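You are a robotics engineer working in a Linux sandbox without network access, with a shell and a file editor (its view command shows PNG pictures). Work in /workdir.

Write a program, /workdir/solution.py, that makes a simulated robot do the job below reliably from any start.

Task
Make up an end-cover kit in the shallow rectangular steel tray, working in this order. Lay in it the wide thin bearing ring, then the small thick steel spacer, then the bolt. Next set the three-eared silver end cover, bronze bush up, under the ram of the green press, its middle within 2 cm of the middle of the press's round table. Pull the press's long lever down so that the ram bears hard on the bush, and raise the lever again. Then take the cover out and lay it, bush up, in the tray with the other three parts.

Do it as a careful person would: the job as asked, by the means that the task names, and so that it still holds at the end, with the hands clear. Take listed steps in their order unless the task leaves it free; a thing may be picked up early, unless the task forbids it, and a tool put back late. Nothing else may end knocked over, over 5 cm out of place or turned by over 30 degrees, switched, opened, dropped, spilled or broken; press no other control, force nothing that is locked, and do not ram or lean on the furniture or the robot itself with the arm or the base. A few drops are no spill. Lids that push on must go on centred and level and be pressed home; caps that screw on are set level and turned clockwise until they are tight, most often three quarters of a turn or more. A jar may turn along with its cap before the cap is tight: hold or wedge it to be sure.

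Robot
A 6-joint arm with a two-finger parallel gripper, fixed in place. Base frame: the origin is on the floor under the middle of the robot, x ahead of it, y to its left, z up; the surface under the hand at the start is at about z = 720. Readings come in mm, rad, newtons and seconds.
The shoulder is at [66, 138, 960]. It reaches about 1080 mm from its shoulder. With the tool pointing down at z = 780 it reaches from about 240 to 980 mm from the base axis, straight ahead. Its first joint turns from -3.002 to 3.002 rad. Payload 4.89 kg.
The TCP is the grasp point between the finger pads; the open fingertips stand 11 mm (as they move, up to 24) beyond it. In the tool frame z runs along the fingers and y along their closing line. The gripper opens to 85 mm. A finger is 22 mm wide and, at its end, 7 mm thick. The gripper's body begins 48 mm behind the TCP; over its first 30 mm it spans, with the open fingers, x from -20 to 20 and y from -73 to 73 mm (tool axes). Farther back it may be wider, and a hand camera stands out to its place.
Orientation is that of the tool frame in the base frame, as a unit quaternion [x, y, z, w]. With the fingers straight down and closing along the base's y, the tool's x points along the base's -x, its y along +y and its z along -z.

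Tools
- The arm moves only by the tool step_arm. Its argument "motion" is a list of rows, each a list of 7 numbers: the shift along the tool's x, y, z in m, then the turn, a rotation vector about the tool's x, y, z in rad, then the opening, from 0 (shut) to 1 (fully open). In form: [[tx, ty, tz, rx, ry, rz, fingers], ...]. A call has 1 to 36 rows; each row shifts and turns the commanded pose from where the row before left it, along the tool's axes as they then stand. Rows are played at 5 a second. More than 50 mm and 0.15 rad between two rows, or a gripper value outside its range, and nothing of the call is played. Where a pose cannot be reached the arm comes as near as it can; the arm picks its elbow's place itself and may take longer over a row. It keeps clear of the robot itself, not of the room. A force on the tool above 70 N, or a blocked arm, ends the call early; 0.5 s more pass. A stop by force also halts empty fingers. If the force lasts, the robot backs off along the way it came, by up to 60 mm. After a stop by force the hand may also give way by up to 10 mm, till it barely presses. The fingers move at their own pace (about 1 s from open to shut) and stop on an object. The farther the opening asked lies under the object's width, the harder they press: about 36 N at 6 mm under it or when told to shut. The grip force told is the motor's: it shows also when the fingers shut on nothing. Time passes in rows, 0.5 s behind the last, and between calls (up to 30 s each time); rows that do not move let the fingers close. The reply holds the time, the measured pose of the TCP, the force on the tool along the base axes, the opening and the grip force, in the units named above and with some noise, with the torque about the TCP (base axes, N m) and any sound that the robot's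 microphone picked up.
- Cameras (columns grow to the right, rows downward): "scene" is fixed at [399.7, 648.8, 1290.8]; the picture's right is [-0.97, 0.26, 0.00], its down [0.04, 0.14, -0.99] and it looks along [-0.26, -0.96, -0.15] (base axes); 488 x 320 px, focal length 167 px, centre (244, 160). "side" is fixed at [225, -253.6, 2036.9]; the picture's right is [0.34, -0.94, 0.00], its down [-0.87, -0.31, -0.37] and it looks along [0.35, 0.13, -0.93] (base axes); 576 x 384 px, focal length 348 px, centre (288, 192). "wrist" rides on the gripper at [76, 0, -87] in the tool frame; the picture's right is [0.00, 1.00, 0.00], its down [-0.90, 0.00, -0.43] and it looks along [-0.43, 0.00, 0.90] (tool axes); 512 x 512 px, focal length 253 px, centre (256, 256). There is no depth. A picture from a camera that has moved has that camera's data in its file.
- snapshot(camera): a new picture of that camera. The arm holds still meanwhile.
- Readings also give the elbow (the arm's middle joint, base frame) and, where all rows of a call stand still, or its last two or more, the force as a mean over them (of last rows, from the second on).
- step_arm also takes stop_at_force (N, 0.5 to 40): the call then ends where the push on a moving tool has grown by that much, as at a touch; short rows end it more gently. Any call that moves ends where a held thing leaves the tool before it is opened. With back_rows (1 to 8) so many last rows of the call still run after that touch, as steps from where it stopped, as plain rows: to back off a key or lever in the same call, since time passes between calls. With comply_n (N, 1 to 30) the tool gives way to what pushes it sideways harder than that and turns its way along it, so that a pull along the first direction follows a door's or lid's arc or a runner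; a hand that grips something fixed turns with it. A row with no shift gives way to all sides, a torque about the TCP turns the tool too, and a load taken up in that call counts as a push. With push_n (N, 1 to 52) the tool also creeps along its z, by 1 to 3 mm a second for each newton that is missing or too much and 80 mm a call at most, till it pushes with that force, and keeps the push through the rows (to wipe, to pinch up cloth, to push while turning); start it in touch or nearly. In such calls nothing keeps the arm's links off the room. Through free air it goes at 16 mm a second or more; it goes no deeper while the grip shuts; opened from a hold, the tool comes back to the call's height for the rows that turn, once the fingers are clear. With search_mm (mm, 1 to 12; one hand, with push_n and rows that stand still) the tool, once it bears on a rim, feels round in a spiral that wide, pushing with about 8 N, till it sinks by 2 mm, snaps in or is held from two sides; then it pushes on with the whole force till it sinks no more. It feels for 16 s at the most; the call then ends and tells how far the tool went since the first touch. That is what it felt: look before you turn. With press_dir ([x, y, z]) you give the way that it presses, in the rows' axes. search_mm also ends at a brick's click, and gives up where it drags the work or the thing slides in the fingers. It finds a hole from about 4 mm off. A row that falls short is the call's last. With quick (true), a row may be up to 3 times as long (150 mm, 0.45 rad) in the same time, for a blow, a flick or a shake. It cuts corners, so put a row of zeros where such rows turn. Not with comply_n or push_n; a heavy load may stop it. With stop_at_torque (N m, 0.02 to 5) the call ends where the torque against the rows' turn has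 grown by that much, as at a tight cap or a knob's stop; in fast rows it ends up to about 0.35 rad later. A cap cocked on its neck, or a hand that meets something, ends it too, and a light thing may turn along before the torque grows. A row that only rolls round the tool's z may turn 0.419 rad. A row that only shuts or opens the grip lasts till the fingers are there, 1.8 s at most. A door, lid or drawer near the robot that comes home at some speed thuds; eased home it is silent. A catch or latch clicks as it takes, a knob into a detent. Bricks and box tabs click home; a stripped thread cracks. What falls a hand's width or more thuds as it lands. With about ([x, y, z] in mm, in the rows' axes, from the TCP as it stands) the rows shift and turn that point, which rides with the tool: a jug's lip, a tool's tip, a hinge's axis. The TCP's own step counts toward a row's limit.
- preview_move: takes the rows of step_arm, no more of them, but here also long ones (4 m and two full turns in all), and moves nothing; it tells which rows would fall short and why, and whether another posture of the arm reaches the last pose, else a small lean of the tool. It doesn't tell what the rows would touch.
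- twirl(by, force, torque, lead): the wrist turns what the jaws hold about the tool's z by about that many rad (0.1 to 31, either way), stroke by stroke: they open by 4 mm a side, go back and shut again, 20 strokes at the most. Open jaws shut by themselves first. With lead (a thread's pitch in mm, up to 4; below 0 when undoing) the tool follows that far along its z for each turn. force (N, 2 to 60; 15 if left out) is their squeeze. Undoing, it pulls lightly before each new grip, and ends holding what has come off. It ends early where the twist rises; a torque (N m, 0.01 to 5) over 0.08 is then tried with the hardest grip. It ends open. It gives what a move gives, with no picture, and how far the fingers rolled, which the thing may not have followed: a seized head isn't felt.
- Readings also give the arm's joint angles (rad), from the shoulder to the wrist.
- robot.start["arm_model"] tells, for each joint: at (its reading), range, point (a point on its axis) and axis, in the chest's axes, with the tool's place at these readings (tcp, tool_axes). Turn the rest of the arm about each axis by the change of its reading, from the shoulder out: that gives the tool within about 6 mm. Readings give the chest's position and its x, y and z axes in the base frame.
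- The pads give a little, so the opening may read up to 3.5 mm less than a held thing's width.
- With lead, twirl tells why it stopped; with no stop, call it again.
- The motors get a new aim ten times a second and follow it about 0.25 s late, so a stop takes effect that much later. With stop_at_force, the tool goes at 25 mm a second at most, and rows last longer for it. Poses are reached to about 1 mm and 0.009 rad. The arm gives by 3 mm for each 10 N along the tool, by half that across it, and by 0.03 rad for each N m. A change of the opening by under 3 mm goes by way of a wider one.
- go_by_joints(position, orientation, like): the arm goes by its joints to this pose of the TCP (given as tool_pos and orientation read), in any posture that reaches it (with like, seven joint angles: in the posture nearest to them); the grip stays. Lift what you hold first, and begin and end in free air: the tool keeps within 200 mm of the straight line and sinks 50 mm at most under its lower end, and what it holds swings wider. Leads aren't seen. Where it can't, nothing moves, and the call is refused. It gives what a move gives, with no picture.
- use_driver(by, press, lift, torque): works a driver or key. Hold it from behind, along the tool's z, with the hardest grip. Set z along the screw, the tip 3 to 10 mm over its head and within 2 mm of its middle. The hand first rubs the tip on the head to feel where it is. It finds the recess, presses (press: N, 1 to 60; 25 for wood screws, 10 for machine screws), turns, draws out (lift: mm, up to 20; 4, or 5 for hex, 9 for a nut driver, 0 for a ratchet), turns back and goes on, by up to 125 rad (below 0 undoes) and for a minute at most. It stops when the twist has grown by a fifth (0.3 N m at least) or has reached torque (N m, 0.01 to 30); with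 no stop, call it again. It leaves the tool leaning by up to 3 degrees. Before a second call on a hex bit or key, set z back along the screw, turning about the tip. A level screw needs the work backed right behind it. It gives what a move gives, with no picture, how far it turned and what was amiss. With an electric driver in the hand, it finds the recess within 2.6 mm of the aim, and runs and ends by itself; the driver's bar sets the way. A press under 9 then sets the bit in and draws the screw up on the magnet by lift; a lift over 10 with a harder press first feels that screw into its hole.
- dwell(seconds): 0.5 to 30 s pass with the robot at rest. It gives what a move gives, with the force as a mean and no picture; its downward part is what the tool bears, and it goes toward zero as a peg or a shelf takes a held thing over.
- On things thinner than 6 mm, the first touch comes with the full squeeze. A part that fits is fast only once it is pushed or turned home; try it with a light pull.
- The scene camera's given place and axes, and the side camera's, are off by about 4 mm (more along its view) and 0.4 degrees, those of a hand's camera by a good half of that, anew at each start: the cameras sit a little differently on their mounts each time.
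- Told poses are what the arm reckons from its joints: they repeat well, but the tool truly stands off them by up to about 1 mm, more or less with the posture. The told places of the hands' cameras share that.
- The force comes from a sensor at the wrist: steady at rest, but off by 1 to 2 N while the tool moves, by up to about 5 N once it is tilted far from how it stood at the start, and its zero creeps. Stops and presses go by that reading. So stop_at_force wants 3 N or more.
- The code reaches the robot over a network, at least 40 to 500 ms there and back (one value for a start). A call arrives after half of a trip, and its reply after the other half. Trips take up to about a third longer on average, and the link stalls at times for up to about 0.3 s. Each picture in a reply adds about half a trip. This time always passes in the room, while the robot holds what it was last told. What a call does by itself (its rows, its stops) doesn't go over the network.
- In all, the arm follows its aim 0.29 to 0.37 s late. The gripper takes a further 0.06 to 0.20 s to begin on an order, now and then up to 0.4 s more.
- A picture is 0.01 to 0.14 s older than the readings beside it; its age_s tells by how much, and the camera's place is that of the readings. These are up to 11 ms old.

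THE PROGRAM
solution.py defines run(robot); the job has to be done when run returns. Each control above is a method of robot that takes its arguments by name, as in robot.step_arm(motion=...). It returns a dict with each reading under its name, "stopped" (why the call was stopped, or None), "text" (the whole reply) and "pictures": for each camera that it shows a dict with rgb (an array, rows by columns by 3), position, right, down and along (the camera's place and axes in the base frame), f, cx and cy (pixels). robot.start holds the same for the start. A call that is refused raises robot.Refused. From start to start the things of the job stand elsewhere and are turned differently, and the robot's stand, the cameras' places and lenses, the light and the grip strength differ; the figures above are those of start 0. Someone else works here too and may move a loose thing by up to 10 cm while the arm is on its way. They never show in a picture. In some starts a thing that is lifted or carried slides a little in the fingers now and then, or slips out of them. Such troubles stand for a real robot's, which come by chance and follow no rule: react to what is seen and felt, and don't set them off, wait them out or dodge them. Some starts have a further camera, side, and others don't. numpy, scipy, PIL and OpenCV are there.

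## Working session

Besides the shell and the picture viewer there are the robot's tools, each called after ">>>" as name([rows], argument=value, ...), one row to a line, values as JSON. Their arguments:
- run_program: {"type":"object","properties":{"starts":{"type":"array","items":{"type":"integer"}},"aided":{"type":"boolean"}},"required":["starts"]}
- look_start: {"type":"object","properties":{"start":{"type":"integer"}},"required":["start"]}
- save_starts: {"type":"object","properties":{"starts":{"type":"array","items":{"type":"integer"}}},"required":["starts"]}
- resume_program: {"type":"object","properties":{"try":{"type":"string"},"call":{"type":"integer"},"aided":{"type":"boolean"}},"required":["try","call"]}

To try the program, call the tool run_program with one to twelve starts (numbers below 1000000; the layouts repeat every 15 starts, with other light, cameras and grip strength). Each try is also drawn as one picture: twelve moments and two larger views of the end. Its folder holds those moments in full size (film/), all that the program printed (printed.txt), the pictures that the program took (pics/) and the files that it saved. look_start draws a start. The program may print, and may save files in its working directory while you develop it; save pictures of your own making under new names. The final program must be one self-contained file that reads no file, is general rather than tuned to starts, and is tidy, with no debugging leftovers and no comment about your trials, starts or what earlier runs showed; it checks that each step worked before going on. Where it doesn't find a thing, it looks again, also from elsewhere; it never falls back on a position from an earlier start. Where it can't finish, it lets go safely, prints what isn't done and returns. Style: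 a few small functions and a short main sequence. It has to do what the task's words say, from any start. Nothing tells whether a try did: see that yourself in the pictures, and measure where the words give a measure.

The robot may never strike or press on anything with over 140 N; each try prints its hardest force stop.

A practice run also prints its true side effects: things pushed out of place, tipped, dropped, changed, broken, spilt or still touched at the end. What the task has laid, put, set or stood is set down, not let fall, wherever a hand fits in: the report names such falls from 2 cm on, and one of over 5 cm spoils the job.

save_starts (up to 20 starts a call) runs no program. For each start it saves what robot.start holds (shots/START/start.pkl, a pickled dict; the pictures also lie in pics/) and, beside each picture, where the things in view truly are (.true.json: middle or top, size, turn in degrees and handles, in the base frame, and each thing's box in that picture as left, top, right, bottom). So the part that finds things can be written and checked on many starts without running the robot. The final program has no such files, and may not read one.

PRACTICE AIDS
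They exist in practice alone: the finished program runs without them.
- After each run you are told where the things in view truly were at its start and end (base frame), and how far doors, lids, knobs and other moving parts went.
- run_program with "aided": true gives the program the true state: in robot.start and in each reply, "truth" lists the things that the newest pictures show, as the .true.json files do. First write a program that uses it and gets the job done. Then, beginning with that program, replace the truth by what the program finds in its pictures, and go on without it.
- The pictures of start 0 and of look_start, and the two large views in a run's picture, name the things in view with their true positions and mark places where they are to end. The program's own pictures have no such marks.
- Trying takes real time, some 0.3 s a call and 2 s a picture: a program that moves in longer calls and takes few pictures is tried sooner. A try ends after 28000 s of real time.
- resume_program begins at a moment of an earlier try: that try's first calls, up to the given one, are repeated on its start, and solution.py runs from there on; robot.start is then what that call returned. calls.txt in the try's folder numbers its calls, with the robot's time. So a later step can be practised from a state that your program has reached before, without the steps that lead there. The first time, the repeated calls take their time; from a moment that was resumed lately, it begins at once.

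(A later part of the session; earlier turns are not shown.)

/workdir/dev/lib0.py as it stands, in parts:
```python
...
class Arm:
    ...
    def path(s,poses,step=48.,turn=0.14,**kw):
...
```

>>> run_program(starts=[31208,44173,50120,60841,77102,88008,91354,130731], aided=false)

```text
start 31208: the program ran to its end; ended at 431 s after 184 calls; force stops 0; side effects: none; picture: runs/024_start31208/film.png
truly, at the start (base frame, mm): bearing outer ring middle [492.0, -439.0, 728.0], turned 54.0 degrees; steel drip tray middle [962.0, -246.0, 732.0], turned 48.0 degrees; steel spacer middle [377.0, -326.0, 729.0], turned 163.0 degrees; bolt middle [606.0, -278.0, 729.0], turned -125.0 degrees; bearing end cover middle [473.0, -119.0, 730.0], turned 1.0 degrees; arbor press table top [780.0, -450.0, 760.0], turned -90.0 degrees; press lever middle [883.0, -509.0, 1086.0], turned to -0.0 degrees (shut 0.0, open 118.0); steel drip tray top [962.0, -246.0, 723.0], turned 48.0 degrees
truly, at the end (base frame, mm): bearing outer ring middle [1017.0, -265.0, 732.0], turned 101.0 degrees; steel drip tray middle [962.0, -246.0, 732.0], turned 48.0 degrees; steel spacer middle [957.0, -296.0, 733.0], turned -75.0 degrees; bolt middle [892.0, -250.0, 733.0], turned -44.0 degrees; bearing end cover middle [947.0, -208.0, 734.0], turned -66.0 degrees; arbor press table top [780.0, -450.0, 760.0], turned -90.0 degrees; press lever middle [883.0, -509.0, 1086.0], turned to -0.0 degrees (shut 0.0, open 118.0); steel drip tray top [962.0, -246.0, 723.0], turned 48.0 degrees; bronze bush middle [947.0, -208.0, 734.0], slid to 10.6 (shut 0.0, open 11.0); red degreaser wick tin middle [950.0, -31.0, 744.0], turned -90.0 degrees; gauge lifting lever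 middle [695.0, -124.0, 858.0], turned to -0.0 degrees (shut 0.0, open 60.0); gauge plunger middle [690.0, -80.0, 801.0], slid to -0.0 (shut 0.0, open 37.0); press ram middle [780.0, -450.0, 926.0], slid to 0.0 (shut 0.0, open 45.0)
truly, parts that move: press lever turns from 0 (shut) to 118 (open) degrees: -0 at the start, -0 to 109.4 on the way, -0 at the end; press ram slides from 0 (shut) to 45 (open) mm: 0 at the start, 0 to 38.2 on the way, 0 at the end; heater switch turns from 0 (shut) to 90 (open) degrees: 0 at the start, 0 to 0 on the way, 0 at the end; safety gear drawer slides from 0 (shut) to 360 (open) mm: 0 at the start, 0 to 0 on the way, 0 at the end; gauge lifting lever turns from 0 (shut) to 60 (open) degrees: -0 at the start, -0 to -0 on the way, -0 at the end; gauge plunger slides from 0 (shut) to 37 (open) mm: -0 at the start, -0 to -0 on the way, -0 at the end; bronze bush slides from 0 (shut) to 11 (open) mm: 0 at the start, 0 to 10.6 on the way, 10.6 at the end; black clamp lever turns from 0 (shut) to 90 (open) degrees: 0 at the start, 0 to 0 on the way, 0 at the end
The kit is made up.

start 44173: the program ran to its end; ended at 445 s after 178 calls; force stops 0; side effects: none; picture: runs/024_start44173/film.png
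truly, at the start (base frame, mm): bearing outer ring middle [460.0, -470.0, 728.0], turned 129.0 degrees; steel drip tray middle [909.0, -151.0, 732.0], turned -94.0 degrees; steel spacer middle [466.0, -100.0, 729.0], turned -159.0 degrees; bolt middle [310.0, -156.0, 729.0], turned 54.0 degrees; bearing end cover middle [492.0, 8.0, 730.0], turned -98.0 degrees; arbor press table top [780.0, -350.0, 760.0], turned -90.0 degrees; press lever middle [883.0, -409.0, 1086.0], turned to -0.0 degrees (shut 0.0, open 118.0); steel drip tray top [909.0, -151.0, 723.0], turned -94.0 degrees
truly, at the end (base frame, mm): bearing outer ring middle [960.0, -185.0, 732.0], turned 139.0 degrees; steel drip tray middle [909.0, -151.0, 732.0], turned -94.0 degrees; steel spacer middle [962.0, -112.0, 733.0], turned 168.0 degrees; bolt middle [864.0, -195.0, 733.0], turned 174.0 degrees; bearing end cover middle [870.0, -126.0, 734.0], turned -43.0 degrees; arbor press table top [780.0, -350.0, 760.0], turned -90.0 degrees; press lever middle [883.0, -409.0, 1086.0], turned to -0.0 degrees (shut 0.0, open 118.0); steel drip tray top [909.0, -151.0, 723.0], turned -94.0 degrees; bronze bush middle [870.0, -126.0, 734.0], slid to 10.7 (shut 0.0, open 11.0); red degreaser wick tin middle [854.0, 20.0, 744.0], turned -90.0 degrees; gauge lifting lever middle [695.0, -24.0, 858.0], turned to -0.0 degrees (shut 0.0, open 60.0); gauge plunger middle [690.0, 20.0, 801.0], slid to -0.0 (shut 0.0, open 37.0); press ram middle [780.0, -350.0, 926.0], slid to 0.0 (shut 0.0, open 45.0)
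truly, parts that move: press lever turns from 0 (shut) to 118 (open) degrees: -0 at the start, -0 to 109.6 on the way, -0 at the end; press ram slides from 0 (shut) to 45 (open) mm: 0 at the start, 0 to 38.2 on the way, 0 at the end; heater switch turns from 0 (shut) to 90 (open) degrees: 0 at the start, 0 to 0 on the way, 0 at the end; safety gear drawer slides from 0 (shut) to 360 (open) mm: 0 at the start, 0 to 0 on the way, 0 at the end; gauge lifting lever turns from 0 (shut) to 60 (open) degrees: -0 at the start, -0 to -0 on the way, -0 at the end; gauge plunger slides from 0 (shut) to 37 (open) mm: -0 at the start, -0 to -0 on the way, -0 at the end; bronze bush slides from 0 (shut) to 11 (open) mm: 0 at the start, 0 to 10.7 on the way, 10.7 at the end; bolts drawer slides from 0 (shut) to 360 (open) mm: 0 at the start, 0 to 0 on the way, 0 at the end
The kit is made up.

start 50120: the program ran to its end; ended at 453 s after 177 calls; force stops 0; side effects: none; picture: runs/024_start50120/film.png
truly, at the start (base frame, mm): bearing outer ring middle [428.0, -553.0, 728.0], turned -118.0 degrees; steel drip tray middle [852.0, -233.0, 732.0], turned 81.0 degrees; steel spacer middle [361.0, -135.0, 729.0], turned 140.0 degrees; bolt middle [326.0, -459.0, 729.0], turned -45.0 degrees; bearing end cover middle [513.0, -127.0, 730.0], turned 173.0 degrees; arbor press table top [730.0, -400.0, 760.0], turned -90.0 degrees; press lever middle [833.0, -459.0, 1086.0], turned to -0.0 degrees (shut 0.0, open 118.0); steel drip tray top [852.0, -233.0, 723.0], turned 81.0 degrees
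truly, at the end (base frame, mm): bearing outer ring middle [906.0, -217.0, 732.0], turned -97.0 degrees; steel drip tray middle [852.0, -233.0, 732.0], turned 81.0 degrees; steel spacer middle [897.0, -288.0, 733.0], turned -94.0 degrees; bolt middle [802.0, -176.0, 733.0], turned 6.0 degrees; bearing end cover middle [811.0, -248.0, 734.0], turned -135.0 degrees; arbor press table top [730.0, -400.0, 760.0], turned -90.0 degrees; press lever middle [833.0, -459.0, 1086.0], turned to -0.0 degrees (shut 0.0, open 118.0); steel drip tray top [852.0, -233.0, 723.0], turned 81.0 degrees; bronze bush middle [811.0, -248.0, 734.0], slid to 10.7 (shut 0.0, open 11.0); red degreaser wick tin middle [857.0, -30.0, 744.0], turned -90.0 degrees; gauge lifting lever middle [645.0, -74.0, 858.0], turned to -0.0 degrees (shut 0.0, open 60.0); press ram middle [730.0, -400.0, 926.0], slid to 0.0 (shut 0.0, open 45.0); gauge plunger middle [640.0, -30.0, 801.0], slid to -0.0 (shut 0.0, open 37.0)
truly, parts that move: press lever turns from 0 (shut) to 118 (open) degrees: -0 at the start, -0 to 109.5 on the way, -0 at the end; press ram slides from 0 (shut) to 45 (open) mm: 0 at the start, 0 to 38.2 on the way, 0 at the end; heater switch turns from 0 (shut) to 90 (open) degrees: 0 at the start, 0 to 0 on the way, 0 at the end; safety gear drawer slides from 0 (shut) to 360 (open) mm: 0 at the start, 0 to 0 on the way, 0 at the end; gauge lifting lever turns from 0 (shut) to 60 (open) degrees: -0 at the start, -0 to -0 on the way, -0 at the end; gauge plunger slides from 0 (shut) to 37 (open) mm: -0 at the start, -0 to -0 on the way, -0 at the end; bronze bush slides from 0 (shut) to 11 (open) mm: 0 at the start, 0 to 10.7 on the way, 10.7 at the end; gauge power key slides from 0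 (shut) to 2 (open) mm: -0 at the start, -0 to -0 on the way, -0 at the end
The kit is made up.

start 60841: the program ran to its end; ended at 510 s after 191 calls; force stops 0; side effects: none; picture: runs/024_start60841/film.png
truly, at the start (base frame, mm): bearing outer ring middle [520.0, -374.0, 728.0], turned 175.0 degrees; steel drip tray middle [905.0, -237.0, 732.0], turned 88.0 degrees; steel spacer middle [278.0, -222.0, 729.0], turned -28.0 degrees; bolt middle [461.0, -60.0, 729.0], turned 64.0 degrees; bearing end cover middle [543.0, -253.0, 730.0], turned 91.0 degrees; arbor press table top [730.0, -400.0, 760.0], turned -90.0 degrees; press lever middle [833.0, -459.0, 1086.0], turned to -0.0 degrees (shut 0.0, open 118.0); steel drip tray top [905.0, -237.0, 723.0], turned 88.0 degrees
truly, at the end (base frame, mm): bearing outer ring middle [955.0, -268.0, 732.0], turned 170.0 degrees; steel drip tray middle [905.0, -237.0, 732.0], turned 88.0 degrees; steel spacer middle [959.0, -200.0, 733.0], turned 24.0 degrees; bolt middle [897.0, -188.0, 733.0], turned 147.0 degrees; bearing end cover middle [864.0, -248.0, 734.0], turned 145.0 degrees; arbor press table top [730.0, -400.0, 760.0], turned -90.0 degrees; press lever middle [833.0, -459.0, 1086.0], turned to -0.0 degrees (shut 0.0, open 118.0); steel drip tray top [905.0, -237.0, 723.0], turned 88.0 degrees; bronze bush middle [864.0, -248.0, 734.0], slid to 10.7 (shut 0.0, open 11.0); press ram middle [730.0, -400.0, 926.0], slid to 0.0 (shut 0.0, open 45.0); red degreaser wick tin middle [834.0, -30.0, 744.0], turned -90.0 degrees; gauge lifting lever middle [645.0, -74.0, 858.0], turned to -0.0 degrees (shut 0.0, open 60.0); gauge plunger middle [640.0, -30.0, 801.0], slid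 to -0.0 (shut 0.0, open 37.0)
truly, parts that move: press lever turns from 0 (shut) to 118 (open) degrees: -0 at the start, -0 to 109.5 on the way, -0 at the end; press ram slides from 0 (shut) to 45 (open) mm: 0 at the start, 0 to 38.2 on the way, 0 at the end; heater switch turns from 0 (shut) to 90 (open) degrees: 0 at the start, 0 to 0 on the way, 0 at the end; bronze bush slides from 0 (shut) to 11 (open) mm: 0 at the start, 0 to 10.7 on the way, 10.7 at the end; gauge lifting lever turns from 0 (shut) to 60 (open) degrees: -0 at the start, -0 to -0 on the way, -0 at the end; gauge plunger slides from 0 (shut) to 37 (open) mm: -0 at the start, -0 to -0 on the way, -0 at the end; gauge power key slides from 0 (shut) to 2 (open) mm: -0 at the start, -0 to -0 on the way, -0 at the end; black clamp lever turns from 0 (shut) to 90 (open) degrees: 0 at the start, 0 to 0 on the way, 0 at the end
Trying again: the spacer is no longer where it was.
The kit is made up.

start 77102: the program ran to its end; ended at 420 s after 179 calls; force stops 0; side effects: none; picture: runs/024_start77102/film.png
truly, at the start (base frame, mm): bearing outer ring middle [623.0, -275.0, 728.0], turned -47.0 degrees; steel drip tray middle [911.0, -150.0, 732.0], turned -98.0 degrees; steel spacer middle [571.0, -494.0, 729.0], turned -112.0 degrees; bolt middle [530.0, -31.0, 729.0], turned 1.0 degrees; bearing end cover middle [510.0, -142.0, 730.0], turned -96.0 degrees; arbor press table top [780.0, -350.0, 760.0], turned -90.0 degrees; press lever middle [883.0, -409.0, 1086.0], turned to -0.0 degrees (shut 0.0, open 118.0); steel drip tray top [911.0, -150.0, 723.0], turned -98.0 degrees
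truly, at the end (base frame, mm): bearing outer ring middle [957.0, -188.0, 732.0], turned -54.0 degrees; steel drip tray middle [911.0, -150.0, 732.0], turned -98.0 degrees; steel spacer middle [980.0, -121.0, 733.0], turned -30.0 degrees; bolt middle [920.0, -109.0, 733.0], turned -38.0 degrees; bearing end cover middle [869.0, -160.0, 734.0], turned -29.0 degrees; arbor press table top [780.0, -350.0, 760.0], turned -90.0 degrees; press lever middle [883.0, -409.0, 1086.0], turned to -0.0 degrees (shut 0.0, open 118.0); steel drip tray top [911.0, -150.0, 723.0], turned -98.0 degrees; bronze bush middle [869.0, -160.0, 734.0], slid to 10.7 (shut 0.0, open 11.0); gauge lifting lever middle [695.0, -24.0, 858.0], turned to -0.0 degrees (shut 0.0, open 60.0); red degreaser wick tin middle [919.0, 20.0, 744.0], turned -90.0 degrees; press ram middle [780.0, -350.0, 926.0], slid to 0.0 (shut 0.0, open 45.0); gauge plunger middle [690.0, 20.0, 801.0], slid to -0.0 (shut 0.0, open 37.0)
truly, parts that move: press lever turns from 0 (shut) to 118 (open) degrees: -0 at the start, -0 to 109.4 on the way, -0 at the end; press ram slides from 0 (shut) to 45 (open) mm: 0 at the start, 0 to 38.2 on the way, 0 at the end; heater switch turns from 0 (shut) to 90 (open) degrees: 0 at the start, 0 to 0 on the way, 0 at the end; bronze bush slides from 0 (shut) to 11 (open) mm: 0 at the start, 0 to 10.7 on the way, 10.7 at the end; gauge lifting lever turns from 0 (shut) to 60 (open) degrees: -0 at the start, -0 to -0 on the way, -0 at the end; gauge plunger slides from 0 (shut) to 37 (open) mm: -0 at the start, -0 to -0 on the way, -0 at the end; black clamp lever turns from 0 (shut) to 90 (open) degrees: 0 at the start, 0 to 0 on the way, 0 at the end; bolts drawer slides from 0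 (shut) to 360 (open) mm: 0 at the start, 0 to 0 on the way, 0 at the end
The kit is made up.

start 88008: the program ran to its end; ended at 610 s after 232 calls; force stops 0; side effects: none; picture: runs/024_start88008/film.png
truly, at the start (base frame, mm): bearing outer ring middle [518.0, -534.0, 728.0], turned -127.0 degrees; steel drip tray middle [659.0, -687.0, 732.0], turned -135.0 degrees; steel spacer middle [214.0, -633.0, 729.0], turned 95.0 degrees; bolt middle [319.0, -323.0, 729.0], turned -145.0 degrees; bearing end cover middle [439.0, -354.0, 730.0], turned -127.0 degrees; arbor press table top [445.0, -728.0, 760.0], turned -135.0 degrees; press lever middle [476.0, -843.0, 1086.0], turned to -0.0 degrees (shut 0.0, open 118.0); steel drip tray top [659.0, -687.0, 723.0], turned -135.0 degrees
truly, at the end (base frame, mm): bearing outer ring middle [607.0, -669.0, 732.0], turned -142.0 degrees; steel drip tray middle [659.0, -687.0, 732.0], turned -135.0 degrees; steel spacer middle [654.0, -621.0, 733.0], turned -160.0 degrees; bolt middle [705.0, -663.0, 733.0], turned 150.0 degrees; bearing end cover middle [679.0, -726.0, 734.0], turned -141.0 degrees; arbor press table top [445.0, -728.0, 760.0], turned -135.0 degrees; press lever middle [476.0, -843.0, 1086.0], turned to -0.0 degrees (shut 0.0, open 118.0); steel drip tray top [659.0, -687.0, 723.0], turned -135.0 degrees; bronze bush middle [679.0, -726.0, 734.0], slid to 10.7 (shut 0.0, open 11.0); press ram middle [445.0, -728.0, 926.0], slid to 0.0 (shut 0.0, open 45.0); red degreaser wick tin middle [786.0, -546.0, 744.0], turned -135.0 degrees; gauge lifting lever middle [616.0, -438.0, 858.0], turned to -0.0 degrees (shut 0.0, open 60.0); gauge plunger middle [643.0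, -403.0, 801.0], slid to -0.0 (shut 0.0, open 37.0)
truly, parts that move: press lever turns from 0 (shut) to 118 (open) degrees: -0 at the start, -0 to 109.5 on the way, -0 at the end; press ram slides from 0 (shut) to 45 (open) mm: 0 at the start, 0 to 38.2 on the way, 0 at the end; heater switch turns from 0 (shut) to 90 (open) degrees: 0 at the start, 0 to 0 on the way, 0 at the end; safety gear drawer slides from 0 (shut) to 360 (open) mm: 0 at the start, 0 to 0 on the way, 0 at the end; gauge lifting lever turns from 0 (shut) to 60 (open) degrees: -0 at the start, -0 to -0 on the way, -0 at the end; gauge plunger slides from 0 (shut) to 37 (open) mm: -0 at the start, -0 to -0 on the way, -0 at the end; bronze bush slides from 0 (shut) to 11 (open) mm: 0 at the start, 0 to 10.7 on the way, 10.7 at the end; bolts drawer slides from 0 (shut) to 360 (open) mm: 0 at the start, 0 to 0 on the way, 0 at the end
Trying again: the bearing ring is no longer where it was.
The kit is made up.

start 91354: the program ran to its end; ended at 443 s after 189 calls; force stops 0; side effects: none; picture: runs/024_start91354/film.png
truly, at the start (base frame, mm): bearing outer ring middle [581.0, -94.0, 728.0], turned 68.0 degrees; steel drip tray middle [889.0, -170.0, 732.0], turned -90.0 degrees; steel spacer middle [480.0, -418.0, 729.0], turned -131.0 degrees; bolt middle [449.0, -45.0, 729.0], turned 135.0 degrees; bearing end cover middle [564.0, 67.0, 730.0], turned -90.0 degrees; arbor press table top [780.0, -350.0, 760.0], turned -90.0 degrees; press lever middle [883.0, -409.0, 1086.0], turned to -0.0 degrees (shut 0.0, open 118.0); steel drip tray top [889.0, -170.0, 723.0], turned -90.0 degrees
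truly, at the end (base frame, mm): bearing outer ring middle [940.0, -146.0, 732.0], turned 53.0 degrees; steel drip tray middle [889.0, -170.0, 732.0], turned -90.0 degrees; steel spacer middle [942.0, -212.0, 733.0], turned -142.0 degrees; bolt middle [832.0, -122.0, 733.0], turned -166.0 degrees; bearing end cover middle [849.0, -190.0, 734.0], turned -83.0 degrees; arbor press table top [780.0, -350.0, 760.0], turned -90.0 degrees; press lever middle [883.0, -409.0, 1086.0], turned to -0.0 degrees (shut 0.0, open 118.0); steel drip tray top [889.0, -170.0, 723.0], turned -90.0 degrees; bronze bush middle [849.0, -190.0, 734.0], slid to 10.7 (shut 0.0, open 11.0); press ram middle [780.0, -350.0, 926.0], slid to 0.0 (shut 0.0, open 45.0); gauge lifting lever middle [695.0, -24.0, 858.0], turned to -0.0 degrees (shut 0.0, open 60.0); red degreaser wick tin middle [879.0, 20.0, 744.0], turned -90.0 degrees
truly, parts that move: press lever turns from 0 (shut) to 118 (open) degrees: -0 at the start, -0 to 109.5 on the way, -0 at the end; press ram slides from 0 (shut) to 45 (open) mm: 0 at the start, 0 to 38.2 on the way, 0 at the end; heater switch turns from 0 (shut) to 90 (open) degrees: 0 at the start, 0 to 0 on the way, 0 at the end; safety gear drawer slides from 0 (shut) to 360 (open) mm: 0 at the start, 0 to 0 on the way, 0 at the end; gauge lifting lever turns from 0 (shut) to 60 (open) degrees: -0 at the start, -0 to -0 on the way, -0 at the end; bronze bush slides from 0 (shut) to 11 (open) mm: 0 at the start, 0 to 10.7 on the way, 10.7 at the end; gauge plunger slides from 0 (shut) to 37 (open) mm: -0 at the start, -0 to -0 on the way, -0 at the end; bolts drawer slides from 0 (shut) to 360 (open) mm: 0 at the start, 0 to 0 on the way, 0 at the end
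Trying again: the spacer is no longer where it was.
The kit is made up.

start 130731: the program ran to its end; ended at 574 s after 203 calls; force stops 0; side effects: none; picture: runs/024_start130731/film.png
truly, at the start (base frame, mm): bearing outer ring middle [523.0, -305.0, 728.0], turned -97.0 degrees; steel drip tray middle [839.0, -120.0, 732.0], turned -90.0 degrees; steel spacer middle [300.0, -445.0, 729.0], turned 156.0 degrees; bolt middle [406.0, -106.0, 729.0], turned 53.0 degrees; bearing end cover middle [539.0, -120.0, 730.0], turned -6.0 degrees; arbor press table top [730.0, -300.0, 760.0], turned -90.0 degrees; press lever middle [833.0, -359.0, 1086.0], turned to -0.0 degrees (shut 0.0, open 118.0); steel drip tray top [839.0, -120.0, 723.0], turned -90.0 degrees
truly, at the end (base frame, mm): bearing outer ring middle [890.0, -95.0, 732.0], turned -96.0 degrees; steel drip tray middle [839.0, -120.0, 732.0], turned -90.0 degrees; steel spacer middle [890.0, -164.0, 733.0], turned 142.0 degrees; bolt middle [783.0, -73.0, 733.0], turned 16.0 degrees; bearing end cover middle [804.0, -140.0, 734.0], turned 67.0 degrees; arbor press table top [730.0, -300.0, 760.0], turned -90.0 degrees; press lever middle [833.0, -359.0, 1086.0], turned to -0.0 degrees (shut 0.0, open 118.0); steel drip tray top [839.0, -120.0, 723.0], turned -90.0 degrees; bronze bush middle [804.0, -140.0, 734.0], slid to 10.7 (shut 0.0, open 11.0); press ram middle [730.0, -300.0, 926.0], slid to 0.0 (shut 0.0, open 45.0); gauge lifting lever middle [645.0, 26.0, 858.0], turned to -0.0 degrees (shut 0.0, open 60.0); gauge plunger middle [640.0, 70.0, 801.0], slid to -0.0 (shut 0.0, open 37.0); red degreaser wick tin middle [829.0, 70.0, 744.0], turned -90.0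 degrees
truly, parts that move: press lever turns from 0 (shut) to 118 (open) degrees: -0 at the start, -0 to 109.5 on the way, -0 at the end; press ram slides from 0 (shut) to 45 (open) mm: 0 at the start, 0 to 38.2 on the way, 0 at the end; heater switch turns from 0 (shut) to 90 (open) degrees: 0 at the start, 0 to 0 on the way, 0 at the end; safety gear drawer slides from 0 (shut) to 360 (open) mm: 0 at the start, 0 to 0 on the way, 0 at the end; bronze bush slides from 0 (shut) to 11 (open) mm: 0 at the start, 0 to 10.7 on the way, 10.7 at the end; gauge lifting lever turns from 0 (shut) to 60 (open) degrees: -0 at the start, -0 to -0 on the way, -0 at the end; gauge plunger slides from 0 (shut) to 37 (open) mm: -0 at the start, -0 to -0 on the way, -0 at the end; gauge power key slides from 0 (shut) to 2 (open) mm: -0 at the start, -0 to -0 on the way, -0 at the end
Trying again: the end cover slipped out of the fingers.
Trying again: the end cover slipped out of the fingers.
The kit is made up.
```

>>> run_program(starts=[140592,160089,170500,180071,190349,200100,215077,230048], aided=false)

```text
start 140592: the program ran to its end; ended at 474 s after 180 calls; force stops 0; side effects: none; picture: runs/025_start140592/film.png
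truly, at the start (base frame, mm): bearing outer ring middle [429.0, -73.0, 728.0], turned -133.0 degrees; steel drip tray middle [886.0, -123.0, 732.0], turned -109.0 degrees; steel spacer middle [409.0, -329.0, 729.0], turned 124.0 degrees; bolt middle [527.0, -263.0, 729.0], turned 86.0 degrees; bearing end cover middle [460.0, 152.0, 730.0], turned 1.0 degrees; arbor press table top [730.0, -300.0, 760.0], turned -90.0 degrees; press lever middle [833.0, -359.0, 1086.0], turned to -0.0 degrees (shut 0.0, open 118.0); steel drip tray top [886.0, -123.0, 723.0], turned -109.0 degrees
truly, at the end (base frame, mm): bearing outer ring middle [944.0, -115.0, 732.0], turned -92.0 degrees; steel drip tray middle [886.0, -123.0, 732.0], turned -109.0 degrees; steel spacer middle [921.0, -182.0, 733.0], turned 105.0 degrees; bolt middle [849.0, -57.0, 733.0], turned 175.0 degrees; bearing end cover middle [844.0, -129.0, 734.0], turned -121.0 degrees; arbor press table top [730.0, -300.0, 760.0], turned -90.0 degrees; press lever middle [833.0, -359.0, 1086.0], turned to -0.0 degrees (shut 0.0, open 118.0); steel drip tray top [886.0, -123.0, 723.0], turned -109.0 degrees; bronze bush middle [844.0, -129.0, 734.0], slid to 10.7 (shut 0.0, open 11.0); press ram middle [730.0, -300.0, 926.0], slid to 0.0 (shut 0.0, open 45.0); gauge lifting lever middle [645.0, 26.0, 858.0], turned to -0.0 degrees (shut 0.0, open 60.0); gauge plunger middle [640.0, 70.0, 801.0], slid to -0.0 (shut 0.0, open 37.0); red degreaser wick tin middle [900.0, 141.0, 744.0], turned -90.0 degrees
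truly, parts that move: press lever turns from 0 (shut) to 118 (open) degrees: -0 at the start, -0 to 109.5 on the way, -0 at the end; press ram slides from 0 (shut) to 45 (open) mm: 0 at the start, 0 to 38.2 on the way, 0 at the end; heater switch turns from 0 (shut) to 90 (open) degrees: 0 at the start, 0 to 0 on the way, 0 at the end; gauge lifting lever turns from 0 (shut) to 60 (open) degrees: -0 at the start, -0 to -0 on the way, -0 at the end; gauge plunger slides from 0 (shut) to 37 (open) mm: -0 at the start, -0 to -0 on the way, -0 at the end; safety gear drawer slides from 0 (shut) to 360 (open) mm: 0 at the start, 0 to 0 on the way, 0 at the end; gauge power key slides from 0 (shut) to 2 (open) mm: -0 at the start, -0 to -0 on the way, -0 at the end; bronze bush slides from 0 (shut) to 11 (open) mm: 0 at the start, 0 to 10.7 on the way, 10.7 at the end
The kit is made up.

start 160089: the program ran to its end; ended at 455 s after 180 calls; force stops 0; side effects: none; picture: runs/025_start160089/film.png
truly, at the start (base frame, mm): bearing outer ring middle [488.0, -276.0, 728.0], turned 156.0 degrees; steel drip tray middle [949.0, -78.0, 732.0], turned -99.0 degrees; steel spacer middle [646.0, -155.0, 729.0], turned 150.0 degrees; bolt middle [335.0, -205.0, 729.0], turned -100.0 degrees; bearing end cover middle [485.0, 40.0, 730.0], turned 180.0 degrees; arbor press table top [780.0, -250.0, 760.0], turned -90.0 degrees; press lever middle [883.0, -309.0, 1086.0], turned to -0.0 degrees (shut 0.0, open 118.0); steel drip tray top [949.0, -78.0, 723.0], turned -99.0 degrees
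truly, at the end (base frame, mm): bearing outer ring middle [995.0, -115.0, 732.0], turned 147.0 degrees; steel drip tray middle [949.0, -78.0, 732.0], turned -99.0 degrees; steel spacer middle [995.0, -49.0, 733.0], turned 124.0 degrees; bolt middle [907.0, -21.0, 733.0], turned -174.0 degrees; bearing end cover middle [907.0, -91.0, 734.0], turned -145.0 degrees; arbor press table top [780.0, -250.0, 760.0], turned -90.0 degrees; press lever middle [883.0, -309.0, 1086.0], turned to -0.0 degrees (shut 0.0, open 118.0); steel drip tray top [949.0, -78.0, 723.0], turned -99.0 degrees; bronze bush middle [907.0, -91.0, 734.0], slid to 10.7 (shut 0.0, open 11.0); press ram middle [780.0, -250.0, 926.0], slid to 0.0 (shut 0.0, open 45.0); gauge lifting lever middle [695.0, 76.0, 858.0], turned to -0.0 degrees (shut 0.0, open 60.0); red degreaser wick tin middle [950.0, 157.0, 744.0], turned -90.0 degrees
truly, parts that move: press lever turns from 0 (shut) to 118 (open) degrees: -0 at the start, -0 to 109.5 on the way, -0 at the end; press ram slides from 0 (shut) to 45 (open) mm: 0 at the start, 0 to 38.2 on the way, 0 at the end; heater switch turns from 0 (shut) to 90 (open) degrees: 0 at the start, 0 to 0 on the way, 0 at the end; safety gear drawer slides from 0 (shut) to 360 (open) mm: 0 at the start, 0 to 0 on the way, 0 at the end; gauge lifting lever turns from 0 (shut) to 60 (open) degrees: -0 at the start, -0 to -0 on the way, -0 at the end; bronze bush slides from 0 (shut) to 11 (open) mm: 0 at the start, 0 to 10.7 on the way, 10.7 at the end; gauge power key slides from 0 (shut) to 2 (open) mm: -0 at the start, -0 to -0 on the way, -0 at the end; gauge plunger slides from 0 (shut) to 37 (open) mm: -0 at the start, -0 to -0 on the way, -0 at the end
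The kit is made up.

start 170500: the program ran to its end; ended at 620 s after 206 calls; force stops 0; side effects: none; picture: runs/025_start170500/film.png
truly, at the start (base frame, mm): bearing outer ring middle [483.0, -43.0, 728.0], turned -174.0 degrees; steel drip tray middle [880.0, -186.0, 732.0], turned -58.0 degrees; steel spacer middle [625.0, -246.0, 729.0], turned -119.0 degrees; bolt middle [432.0, -239.0, 729.0], turned 71.0 degrees; bearing end cover middle [531.0, -174.0, 730.0], turned -98.0 degrees; arbor press table top [730.0, -400.0, 760.0], turned -90.0 degrees; press lever middle [833.0, -459.0, 1086.0], turned to -0.0 degrees (shut 0.0, open 118.0); steel drip tray top [880.0, -186.0, 723.0], turned -58.0 degrees
truly, at the end (base frame, mm): bearing outer ring middle [939.0, -186.0, 732.0], turned -157.0 degrees; steel drip tray middle [880.0, -186.0, 732.0], turned -58.0 degrees; steel spacer middle [910.0, -125.0, 733.0], turned -12.0 degrees; bolt middle [848.0, -148.0, 733.0], turned -164.0 degrees; bearing end cover middle [853.0, -219.0, 734.0], turned -31.0 degrees; arbor press table top [730.0, -400.0, 760.0], turned -90.0 degrees; press lever middle [833.0, -459.0, 1086.0], turned to -0.0 degrees (shut 0.0, open 118.0); steel drip tray top [880.0, -186.0, 723.0], turned -58.0 degrees; bronze bush middle [853.0, -219.0, 734.0], slid to 10.7 (shut 0.0, open 11.0); gauge lifting lever middle [645.0, -74.0, 858.0], turned to -0.0 degrees (shut 0.0, open 60.0); press ram middle [730.0, -400.0, 926.0], slid to 0.0 (shut 0.0, open 45.0); red degreaser wick tin middle [900.0, 26.0, 744.0], turned -90.0 degrees; gauge plunger middle [640.0, -30.0, 801.0], slid to -0.0 (shut 0.0, open 37.0)
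truly, parts that move: press lever turns from 0 (shut) to 118 (open) degrees: -0 at the start, -0 to 109.5 on the way, -0 at the end; press ram slides from 0 (shut) to 45 (open) mm: 0 at the start, 0 to 38.2 on the way, 0 at the end; heater switch turns from 0 (shut) to 90 (open) degrees: 0 at the start, 0 to 0 on the way, 0 at the end; gauge lifting lever turns from 0 (shut) to 60 (open) degrees: -0 at the start, -0 to -0 on the way, -0 at the end; bronze bush slides from 0 (shut) to 11 (open) mm: 0 at the start, 0 to 10.7 on the way, 10.7 at the end; gauge plunger slides from 0 (shut) to 37 (open) mm: -0 at the start, -0 to -0 on the way, -0 at the end; black clamp lever turns from 0 (shut) to 90 (open) degrees: 0 at the start, 0 to 0 on the way, 0 at the end; bolts drawer slides from 0 (shut) to 360 (open) mm: 0 at the start, 0 to 0 on the way, 0 at the end
Trying again: the bolt slipped out of the fingers.
Trying again: the bolt slipped out of the fingers.
The kit is made up.

start 180071: the program ran to its end; ended at 480 s after 190 calls; force stops 0; side effects: none; picture: runs/025_start180071/film.png
truly, at the start (base frame, mm): bearing outer ring middle [523.0, -120.0, 728.0], turned -49.0 degrees; steel drip tray middle [523.0, 345.0, 732.0], turned 135.0 degrees; steel spacer middle [554.0, 65.0, 729.0], turned 151.0 degrees; bolt middle [282.0, 250.0, 729.0], turned 163.0 degrees; bearing end cover middle [470.0, 130.0, 730.0], turned 41.0 degrees; arbor press table top [693.0, 269.0, 760.0], turned -45.0 degrees; press lever middle [807.0, 300.0, 1086.0], turned to -0.0 degrees (shut 0.0, open 118.0); steel drip tray top [523.0, 345.0, 723.0], turned 135.0 degrees
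truly, at the end (base frame, mm): bearing outer ring middle [582.0, 360.0, 732.0], turned -18.0 degrees; steel drip tray middle [523.0, 345.0, 732.0], turned 135.0 degrees; steel spacer middle [537.0, 413.0, 733.0], turned -112.0 degrees; bolt middle [476.0, 372.0, 733.0], turned -152.0 degrees; bearing end cover middle [501.0, 308.0, 734.0], turned -79.0 degrees; arbor press table top [693.0, 269.0, 760.0], turned -45.0 degrees; press lever middle [807.0, 300.0, 1086.0], turned to -0.0 degrees (shut 0.0, open 118.0); steel drip tray top [523.0, 345.0, 723.0], turned 135.0 degrees; bronze bush middle [501.0, 308.0, 734.0], slid to 10.7 (shut 0.0, open 11.0); gauge lifting lever middle [403.0, 439.0, 858.0], turned to -0.0 degrees (shut 0.0, open 60.0); press ram middle [693.0, 269.0, 926.0], slid to 0.0 (shut 0.0, open 45.0); gauge plunger middle [368.0, 467.0, 801.0], slid to -0.0 (shut 0.0, open 37.0); red degreaser wick tin middle [491.0, 590.0, 744.0], turned -45.0 degrees; safety gear drawer middle [499.0, -24.0, 597.0], slid to 0.0 (shut 0.0, open 360.0)
truly, parts that move: press lever turns from 0 (shut) to 118 (open) degrees: -0 at the start, -0 to 109.5 on the way, -0 at the end; press ram slides from 0 (shut) to 45 (open) mm: 0 at the start, 0 to 38.2 on the way, 0 at the end; heater switch turns from 0 (shut) to 90 (open) degrees: 0 at the start, 0 to 0 on the way, 0 at the end; bronze bush slides from 0 (shut) to 11 (open) mm: 0 at the start, 0 to 10.7 on the way, 10.7 at the end; gauge lifting lever turns from 0 (shut) to 60 (open) degrees: -0 at the start, -0 to -0 on the way, -0 at the end; gauge plunger slides from 0 (shut) to 37 (open) mm: -0 at the start, -0 to -0 on the way, -0 at the end; safety gear drawer slides from 0 (shut) to 360 (open) mm: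 0 at the start, 0 to 0 on the way, 0 at the end; black clamp lever turns from 0 (shut) to 90 (open) degrees: 0 at the start, 0 to 0 on the way, 0 at the end
Trying again: the spacer is no longer where it was.
The kit is made up.

start 190349: the program ran to its end; ended at 517 s after 203 calls; force stops 0; side effects: none; picture: runs/025_start190349/film.png
truly, at the start (base frame, mm): bearing outer ring middle [564.0, -360.0, 728.0], turned -147.0 degrees; steel drip tray middle [840.0, -148.0, 732.0], turned 86.0 degrees; steel spacer middle [365.0, -434.0, 729.0], turned -41.0 degrees; bolt middle [497.0, -153.0, 729.0], turned -2.0 degrees; bearing end cover middle [390.0, -230.0, 730.0], turned -175.0 degrees; arbor press table top [730.0, -350.0, 760.0], turned -90.0 degrees; press lever middle [833.0, -409.0, 1086.0], turned to -0.0 degrees (shut 0.0, open 118.0); steel drip tray top [840.0, -148.0, 723.0], turned 86.0 degrees
truly, at the end (base frame, mm): bearing outer ring middle [892.0, -121.0, 732.0], turned -157.0 degrees; steel drip tray middle [840.0, -148.0, 732.0], turned 86.0 degrees; steel spacer middle [895.0, -191.0, 733.0], turned -16.0 degrees; bolt middle [788.0, -96.0, 733.0], turned 11.0 degrees; bearing end cover middle [803.0, -166.0, 734.0], turned 154.0 degrees; arbor press table top [730.0, -350.0, 760.0], turned -90.0 degrees; press lever middle [833.0, -409.0, 1086.0], turned to -0.0 degrees (shut 0.0, open 118.0); steel drip tray top [840.0, -148.0, 723.0], turned 86.0 degrees; bronze bush middle [803.0, -166.0, 734.0], slid to 10.7 (shut 0.0, open 11.0); gauge lifting lever middle [645.0, -24.0, 858.0], turned to -0.0 degrees (shut 0.0, open 60.0); red degreaser wick tin middle [791.0, 20.0, 744.0], turned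 -90.0 degrees; press ram middle [730.0, -350.0, 926.0], slid to 0.0 (shut 0.0, open 45.0); gauge plunger middle [640.0, 20.0, 801.0], slid to -0.0 (shut 0.0, open 37.0)
truly, parts that move: press lever turns from 0 (shut) to 118 (open) degrees: -0 at the start, -0 to 109.5 on the way, -0 at the end; press ram slides from 0 (shut) to 45 (open) mm: 0 at the start, 0 to 38.2 on the way, 0 at the end; heater switch turns from 0 (shut) to 90 (open) degrees: 0 at the start, 0 to 0 on the way, 0 at the end; bronze bush slides from 0 (shut) to 11 (open) mm: 0 at the start, 0 to 10.7 on the way, 10.7 at the end; safety gear drawer slides from 0 (shut) to 360 (open) mm: 0 at the start, 0 to 0 on the way, 0 at the end; gauge lifting lever turns from 0 (shut) to 60 (open) degrees: -0 at the start, -0 to -0 on the way, -0 at the end; gauge plunger slides from 0 (shut) to 37 (open) mm: -0 at the start, -0 to -0 on the way, -0 at the end; gauge power key slides from 0 (shut) to 2 (open) mm: -0 at the start, -0 to -0 on the way, -0 at the end
Trying again: the end cover slipped out of the fingers.
Trying again: the end cover slipped out of the fingers.
The kit is made up.

start 200100: the program ran to its end; ended at 515 s after 193 calls; force stops 0; side effects: none; picture: runs/025_start200100/film.png
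truly, at the start (base frame, mm): bearing outer ring middle [568.0, 16.0, 728.0], turned -10.0 degrees; steel drip tray middle [914.0, -59.0, 732.0], turned 87.0 degrees; steel spacer middle [418.0, -261.0, 729.0], turned 6.0 degrees; bolt middle [271.0, -168.0, 729.0], turned 171.0 degrees; bearing end cover middle [433.0, 67.0, 730.0], turned 98.0 degrees; arbor press table top [730.0, -250.0, 760.0], turned -90.0 degrees; press lever middle [833.0, -309.0, 1086.0], turned to -0.0 degrees (shut 0.0, open 118.0); steel drip tray top [914.0, -59.0, 723.0], turned 87.0 degrees
truly, at the end (base frame, mm): bearing outer ring middle [971.0, -38.0, 732.0], turned -74.0 degrees; steel drip tray middle [914.0, -59.0, 732.0], turned 87.0 degrees; steel spacer middle [957.0, -107.0, 733.0], turned -26.0 degrees; bolt middle [869.0, -6.0, 733.0], turned 10.0 degrees; bearing end cover middle [878.0, -76.0, 734.0], turned -25.0 degrees; arbor press table top [730.0, -250.0, 760.0], turned -90.0 degrees; press lever middle [833.0, -309.0, 1086.0], turned to -0.0 degrees (shut 0.0, open 118.0); steel drip tray top [914.0, -59.0, 723.0], turned 87.0 degrees; bronze bush middle [878.0, -76.0, 734.0], slid to 10.7 (shut 0.0, open 11.0); red degreaser wick tin middle [843.0, 120.0, 744.0], turned -90.0 degrees; press ram middle [730.0, -250.0, 926.0], slid to 0.0 (shut 0.0, open 45.0); gauge lifting lever middle [645.0, 76.0, 858.0], turned to -0.0 degrees (shut 0.0, open 60.0)
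truly, parts that move: press lever turns from 0 (shut) to 118 (open) degrees: -0 at the start, -0 to 109.5 on the way, -0 at the end; press ram slides from 0 (shut) to 45 (open) mm: 0 at the start, 0 to 38.2 on the way, 0 at the end; heater switch turns from 0 (shut) to 90 (open) degrees: 0 at the start, 0 to 0 on the way, 0 at the end; safety gear drawer slides from 0 (shut) to 360 (open) mm: 0 at the start, 0 to 0 on the way, 0 at the end; gauge lifting lever turns from 0 (shut) to 60 (open) degrees: -0 at the start, -0 to -0 on the way, -0 at the end; bronze bush slides from 0 (shut) to 11 (open) mm: 0 at the start, 0 to 10.7 on the way, 10.7 at the end; gauge plunger slides from 0 (shut) to 37 (open) mm: -0 at the start, -0 to -0 on the way, -0 at the end; black clamp lever turns from 0 (shut) to 90 (open) degrees: 0 at the start, 0 to 0 on the way, 0 at the end
Trying again: the bolt is no longer where it was.
The kit is made up.

start 215077: the program ran to its end; ended at 473 s after 189 calls; force stops 0; side effects: none; picture: runs/025_start215077/film.png
truly, at the start (base frame, mm): bearing outer ring middle [657.0, 291.0, 728.0], turned 147.0 degrees; steel drip tray middle [436.0, 804.0, 732.0], turned -15.0 degrees; steel spacer middle [749.0, 406.0, 729.0], turned 97.0 degrees; bolt middle [293.0, 380.0, 729.0], turned -63.0 degrees; bearing end cover middle [474.0, 589.0, 730.0], turned -6.0 degrees; arbor press table top [600.0, 630.0, 760.0], turned 0.0 degrees; press lever middle [659.0, 733.0, 1086.0], turned to -0.0 degrees (shut 0.0, open 118.0); steel drip tray top [436.0, 804.0, 723.0], turned -15.0 degrees
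truly, at the end (base frame, mm): bearing outer ring middle [479.0, 846.0, 732.0], turned 160.0 degrees; steel drip tray middle [436.0, 804.0, 732.0], turned -15.0 degrees; steel spacer middle [414.0, 865.0, 733.0], turned 112.0 degrees; bolt middle [388.0, 809.0, 733.0], turned -135.0 degrees; bearing end cover middle [445.0, 762.0, 734.0], turned 23.0 degrees; arbor press table top [600.0, 630.0, 760.0], turned 0.0 degrees; press lever middle [659.0, 733.0, 1086.0], turned to -0.0 degrees (shut 0.0, open 118.0); steel drip tray top [436.0, 804.0, 723.0], turned -15.0 degrees; bronze bush middle [445.0, 762.0, 734.0], slid to 10.7 (shut 0.0, open 11.0); press ram middle [600.0, 630.0, 926.0], slid to 0.0 (shut 0.0, open 45.0); red degreaser wick tin middle [230.0, 759.0, 744.0], turned 0.0 degrees; gauge lifting lever middle [274.0, 545.0, 858.0], turned to -0.0 degrees (shut 0.0, open 60.0); gauge plunger middle [230.0, 540.0, 801.0], slid to -0.0 (shut 0.0, open 37.0)
truly, parts that move: press lever turns from 0 (shut) to 118 (open) degrees: -0 at the start, -0 to 109.4 on the way, -0 at the end; press ram slides from 0 (shut) to 45 (open) mm: 0 at the start, 0 to 38.2 on the way, 0 at the end; heater switch turns from 0 (shut) to 90 (open) degrees: 0 at the start, 0 to 0 on the way, 0 at the end; bronze bush slides from 0 (shut) to 11 (open) mm: 0 at the start, 0 to 10.7 on the way, 10.7 at the end; safety gear drawer slides from 0 (shut) to 360 (open) mm: 0 at the start, 0 to 0 on the way, 0 at the end; gauge lifting lever turns from 0 (shut) to 60 (open) degrees: -0 at the start, -0 to -0 on the way, -0 at the end; gauge plunger slides from 0 (shut) to 37 (open) mm: -0 at the start, -0 to -0 on the way, -0 at the end; black clamp lever turns from 0 (shut) to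 90 (open) degrees: 0 at the start, 0 to 0 on the way, 0 at the end
Trying again: the bearing ring is no longer where it was.
The kit is made up.

start 230048: the program ran to its end; ended at 621 s after 249 calls; force stops 0; side effects: none; picture: runs/025_start230048/film.png
truly, at the start (base frame, mm): bearing outer ring middle [492.0, -439.0, 728.0], turned 54.0 degrees; steel drip tray middle [962.0, -246.0, 732.0], turned 48.0 degrees; steel spacer middle [377.0, -326.0, 729.0], turned 163.0 degrees; bolt middle [606.0, -278.0, 729.0], turned -125.0 degrees; bearing end cover middle [473.0, -119.0, 730.0], turned 1.0 degrees; arbor press table top [780.0, -450.0, 760.0], turned -90.0 degrees; press lever middle [883.0, -509.0, 1086.0], turned to -0.0 degrees (shut 0.0, open 118.0); steel drip tray top [962.0, -246.0, 723.0], turned 48.0 degrees
truly, at the end (base frame, mm): bearing outer ring middle [1018.0, -263.0, 732.0], turned 101.0 degrees; steel drip tray middle [962.0, -246.0, 732.0], turned 48.0 degrees; steel spacer middle [961.0, -297.0, 733.0], turned -75.0 degrees; bolt middle [891.0, -248.0, 733.0], turned -44.0 degrees; bearing end cover middle [950.0, -205.0, 734.0], turned -80.0 degrees; arbor press table top [780.0, -450.0, 760.0], turned -90.0 degrees; press lever middle [883.0, -509.0, 1086.0], turned to -0.0 degrees (shut 0.0, open 118.0); steel drip tray top [962.0, -246.0, 723.0], turned 48.0 degrees; bronze bush middle [950.0, -205.0, 734.0], slid to 10.6 (shut 0.0, open 11.0); red degreaser wick tin middle [950.0, -31.0, 744.0], turned -90.0 degrees; gauge lifting lever middle [695.0, -124.0, 858.0], turned to -0.0 degrees (shut 0.0, open 60.0); gauge plunger middle [690.0, -80.0, 801.0], slid to -0.0 (shut 0.0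, open 37.0); press ram middle [780.0, -450.0, 926.0], slid to 0.0 (shut 0.0, open 45.0)
truly, parts that move: press lever turns from 0 (shut) to 118 (open) degrees: -0 at the start, -0 to 109.4 on the way, -0 at the end; press ram slides from 0 (shut) to 45 (open) mm: 0 at the start, 0 to 38.2 on the way, 0 at the end; heater switch turns from 0 (shut) to 90 (open) degrees: 0 at the start, 0 to 0 on the way, 0 at the end; gauge lifting lever turns from 0 (shut) to 60 (open) degrees: -0 at the start, -0 to -0 on the way, -0 at the end; gauge plunger slides from 0 (shut) to 37 (open) mm: -0 at the start, -0 to -0 on the way, -0 at the end; bronze bush slides from 0 (shut) to 11 (open) mm: 0 at the start, 0 to 10.6 on the way, 10.6 at the end; black clamp lever turns from 0 (shut) to 90 (open) degrees: 0 at the start, 0 to 0 on the way, 0 at the end; bolts drawer slides from 0 (shut) to 360 (open) mm: 0 at the start, 0 to 0 on the way, 0 at the end
Trying again: the bolt is no longer where it was.
Trying again: the bolt is no longer where it was.
Trying again: the bolt is no longer where it was.
Trying again: the bolt is no longer where it was.
Trying again: the end cover slipped out of the fingers.
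Trying again: the end cover slipped out of the fingers.
The kit is made up.
```

View /workdir/runs/024_start130731/film.png

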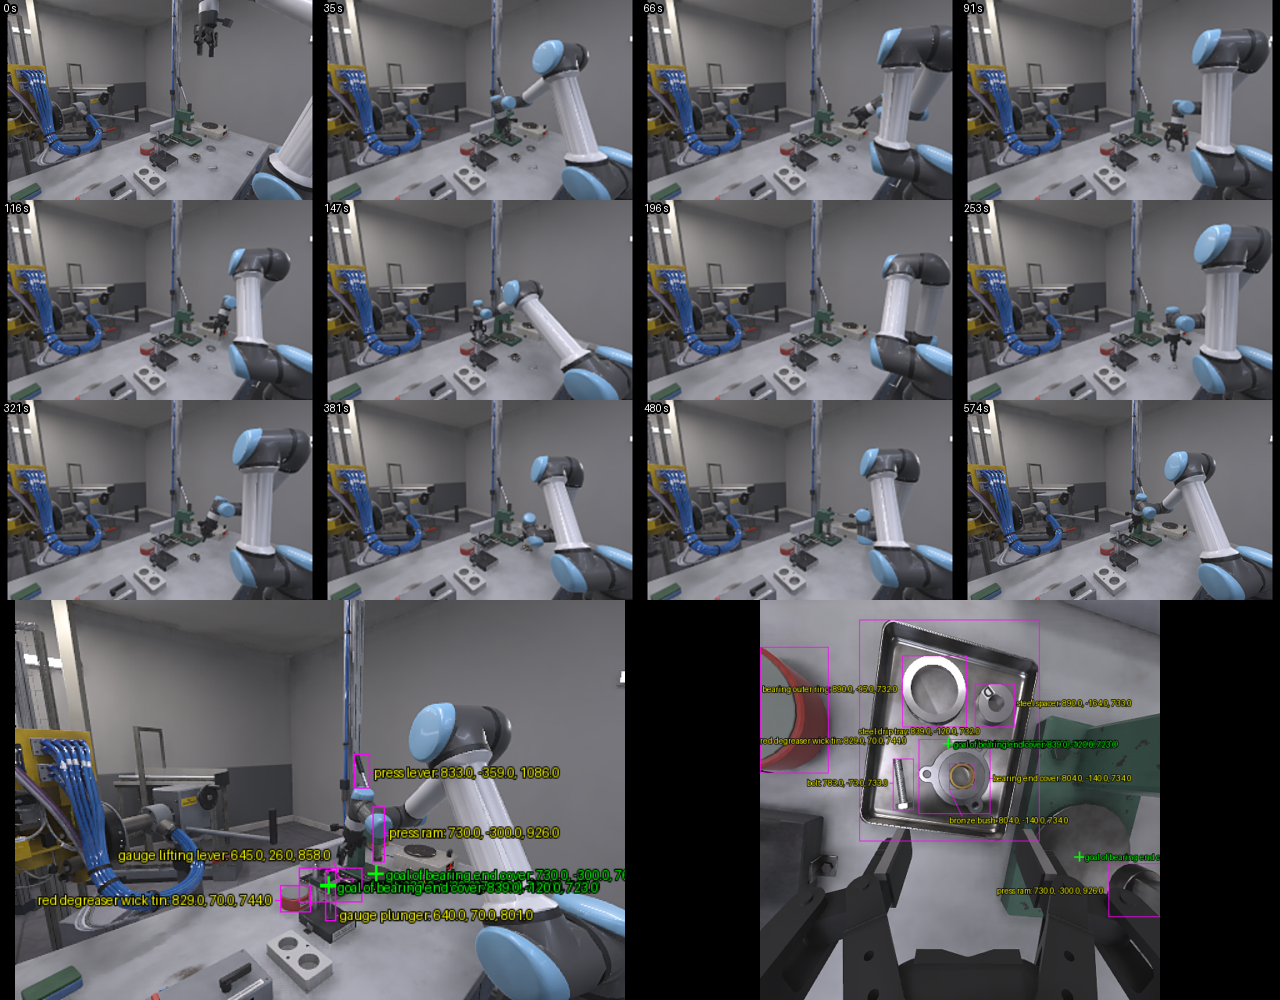

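```bash
cd /workdir/runs/025_start230048 && ls; ls pics | wc -l; grep -n snapshot calls.txt | head -70 | awk '{printf "%s | ", $0} END {print ""}' | cut -c1-3000; sed -n 1,5p calls.txt | cut -c1-300; ls pics | head -8
```

```text
calls.txt
film
film.png
pics
printed.txt
solution.py
128
2:2 10.8 s snapshot | 4:4 15.9 s snapshot | 6:6 19.6 s snapshot | 8:8 23.4 s snapshot | 10:10 27.5 s snapshot | 12:12 35.0 s snapshot | 14:14 36.4 s snapshot | 16:16 39.9 s snapshot | 18:18 42.1 s snapshot | 21:21 52.9 s snapshot | 23:23 56.9 s snapshot | 25:25 62.0 s snapshot | 27:27 69.0 s snapshot | 29:29 79.4 s snapshot | 31:31 93.7 s snapshot | 33:33 99.3 s snapshot | 35:35 104.1 s snapshot | 37:37 109.2 s snapshot | 39:39 114.8 s snapshot | 43:43 125.9 s snapshot | 54:54 153.8 s snapshot | 56:56 157.8 s snapshot | 58:58 160.1 s snapshot | 60:60 166.4 s snapshot | 64:64 177.6 s snapshot | 75:75 205.4 s snapshot | 77:77 208.3 s snapshot | 79:79 210.9 s snapshot | 81:81 215.0 s snapshot | 85:85 228.1 s snapshot | 88:88 233.6 s snapshot | 90:90 238.0 s snapshot | 94:94 246.8 s snapshot | 97:97 252.2 s snapshot | 99:99 256.7 s snapshot | 103:103 265.5 s snapshot | 106:106 270.9 s snapshot | 108:108 275.4 s snapshot | 112:112 283.8 s snapshot | 115:115 289.2 s snapshot | 117:117 293.6 s snapshot | 121:121 302.2 s snapshot | 132:132 325.9 s snapshot | 134:134 328.6 s snapshot | 136:136 333.5 s snapshot | 141:141 347.5 s snapshot | 148:148 362.8 s snapshot | 150:150 368.5 s snapshot | 153:153 383.5 s snapshot | 155:155 391.1 s snapshot | 165:165 421.5 s snapshot | 168:168 436.0 s snapshot | 182:182 486.0 s snapshot | 224:224 563.6 s snapshot | 226:226 570.7 s snapshot | 239:239 610.1 s snapshot | 241:241 612.5 s snapshot | 243:243 614.6 s snapshot | 245:245 616.3 s snapshot | 247:247 618.4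 s snapshot | 249:249 620.7 s snapshot | 
1 10.7 s step_arm
2 10.8 s snapshot
3 15.8 s step_arm
4 15.9 s snapshot
5 19.6 s step_arm
000_scene.json
000_scene.png
000_side.json
000_side.png
000_wrist.json
000_wrist.png
003_wrist.json
003_wrist.png
```

```bash
cd /workdir/runs/025_start230048 && python - <<'E'
import cv2,numpy as np,glob,os
fs=sorted(glob.glob('pics/*_wrist.png'))
print([os.path.basename(f)[:3] for f in fs])
sel=fs[1:][28:42]
ims=[]
for f in sel[:15]:
    im=cv2.imread(f); im=cv2.resize(im,(384,384)); cv2.putText(im,os.path.basename(f)[:3],(5,20),0,0.7,(0,255,255),2); ims.append(im)
while len(ims)%5: ims.append(np.zeros_like(ims[0]))
cv2.imwrite('/tmp/m.png',np.vstack([np.hstack(ims[i:i+5]) for i in range(0,len(ims),5)]))
E
```

```text
['000', '003', '006', '008', '011', '013', '016', '018', '020', '023', '027', '030', '033', '036', '039', '042', '045', '047', '050', '052', '057', '071', '074', '076', '079', '084', '097', '099', '102', '104', '109', '112', '114', '119', '122', '125', '129', '133', '135', '139', '143', '145', '150', '162', '164', '167', '172', '180', '182', '186', '188', '199', '203', '219', '263', '266', '280', '282', '284', '286', '288', '290']
```

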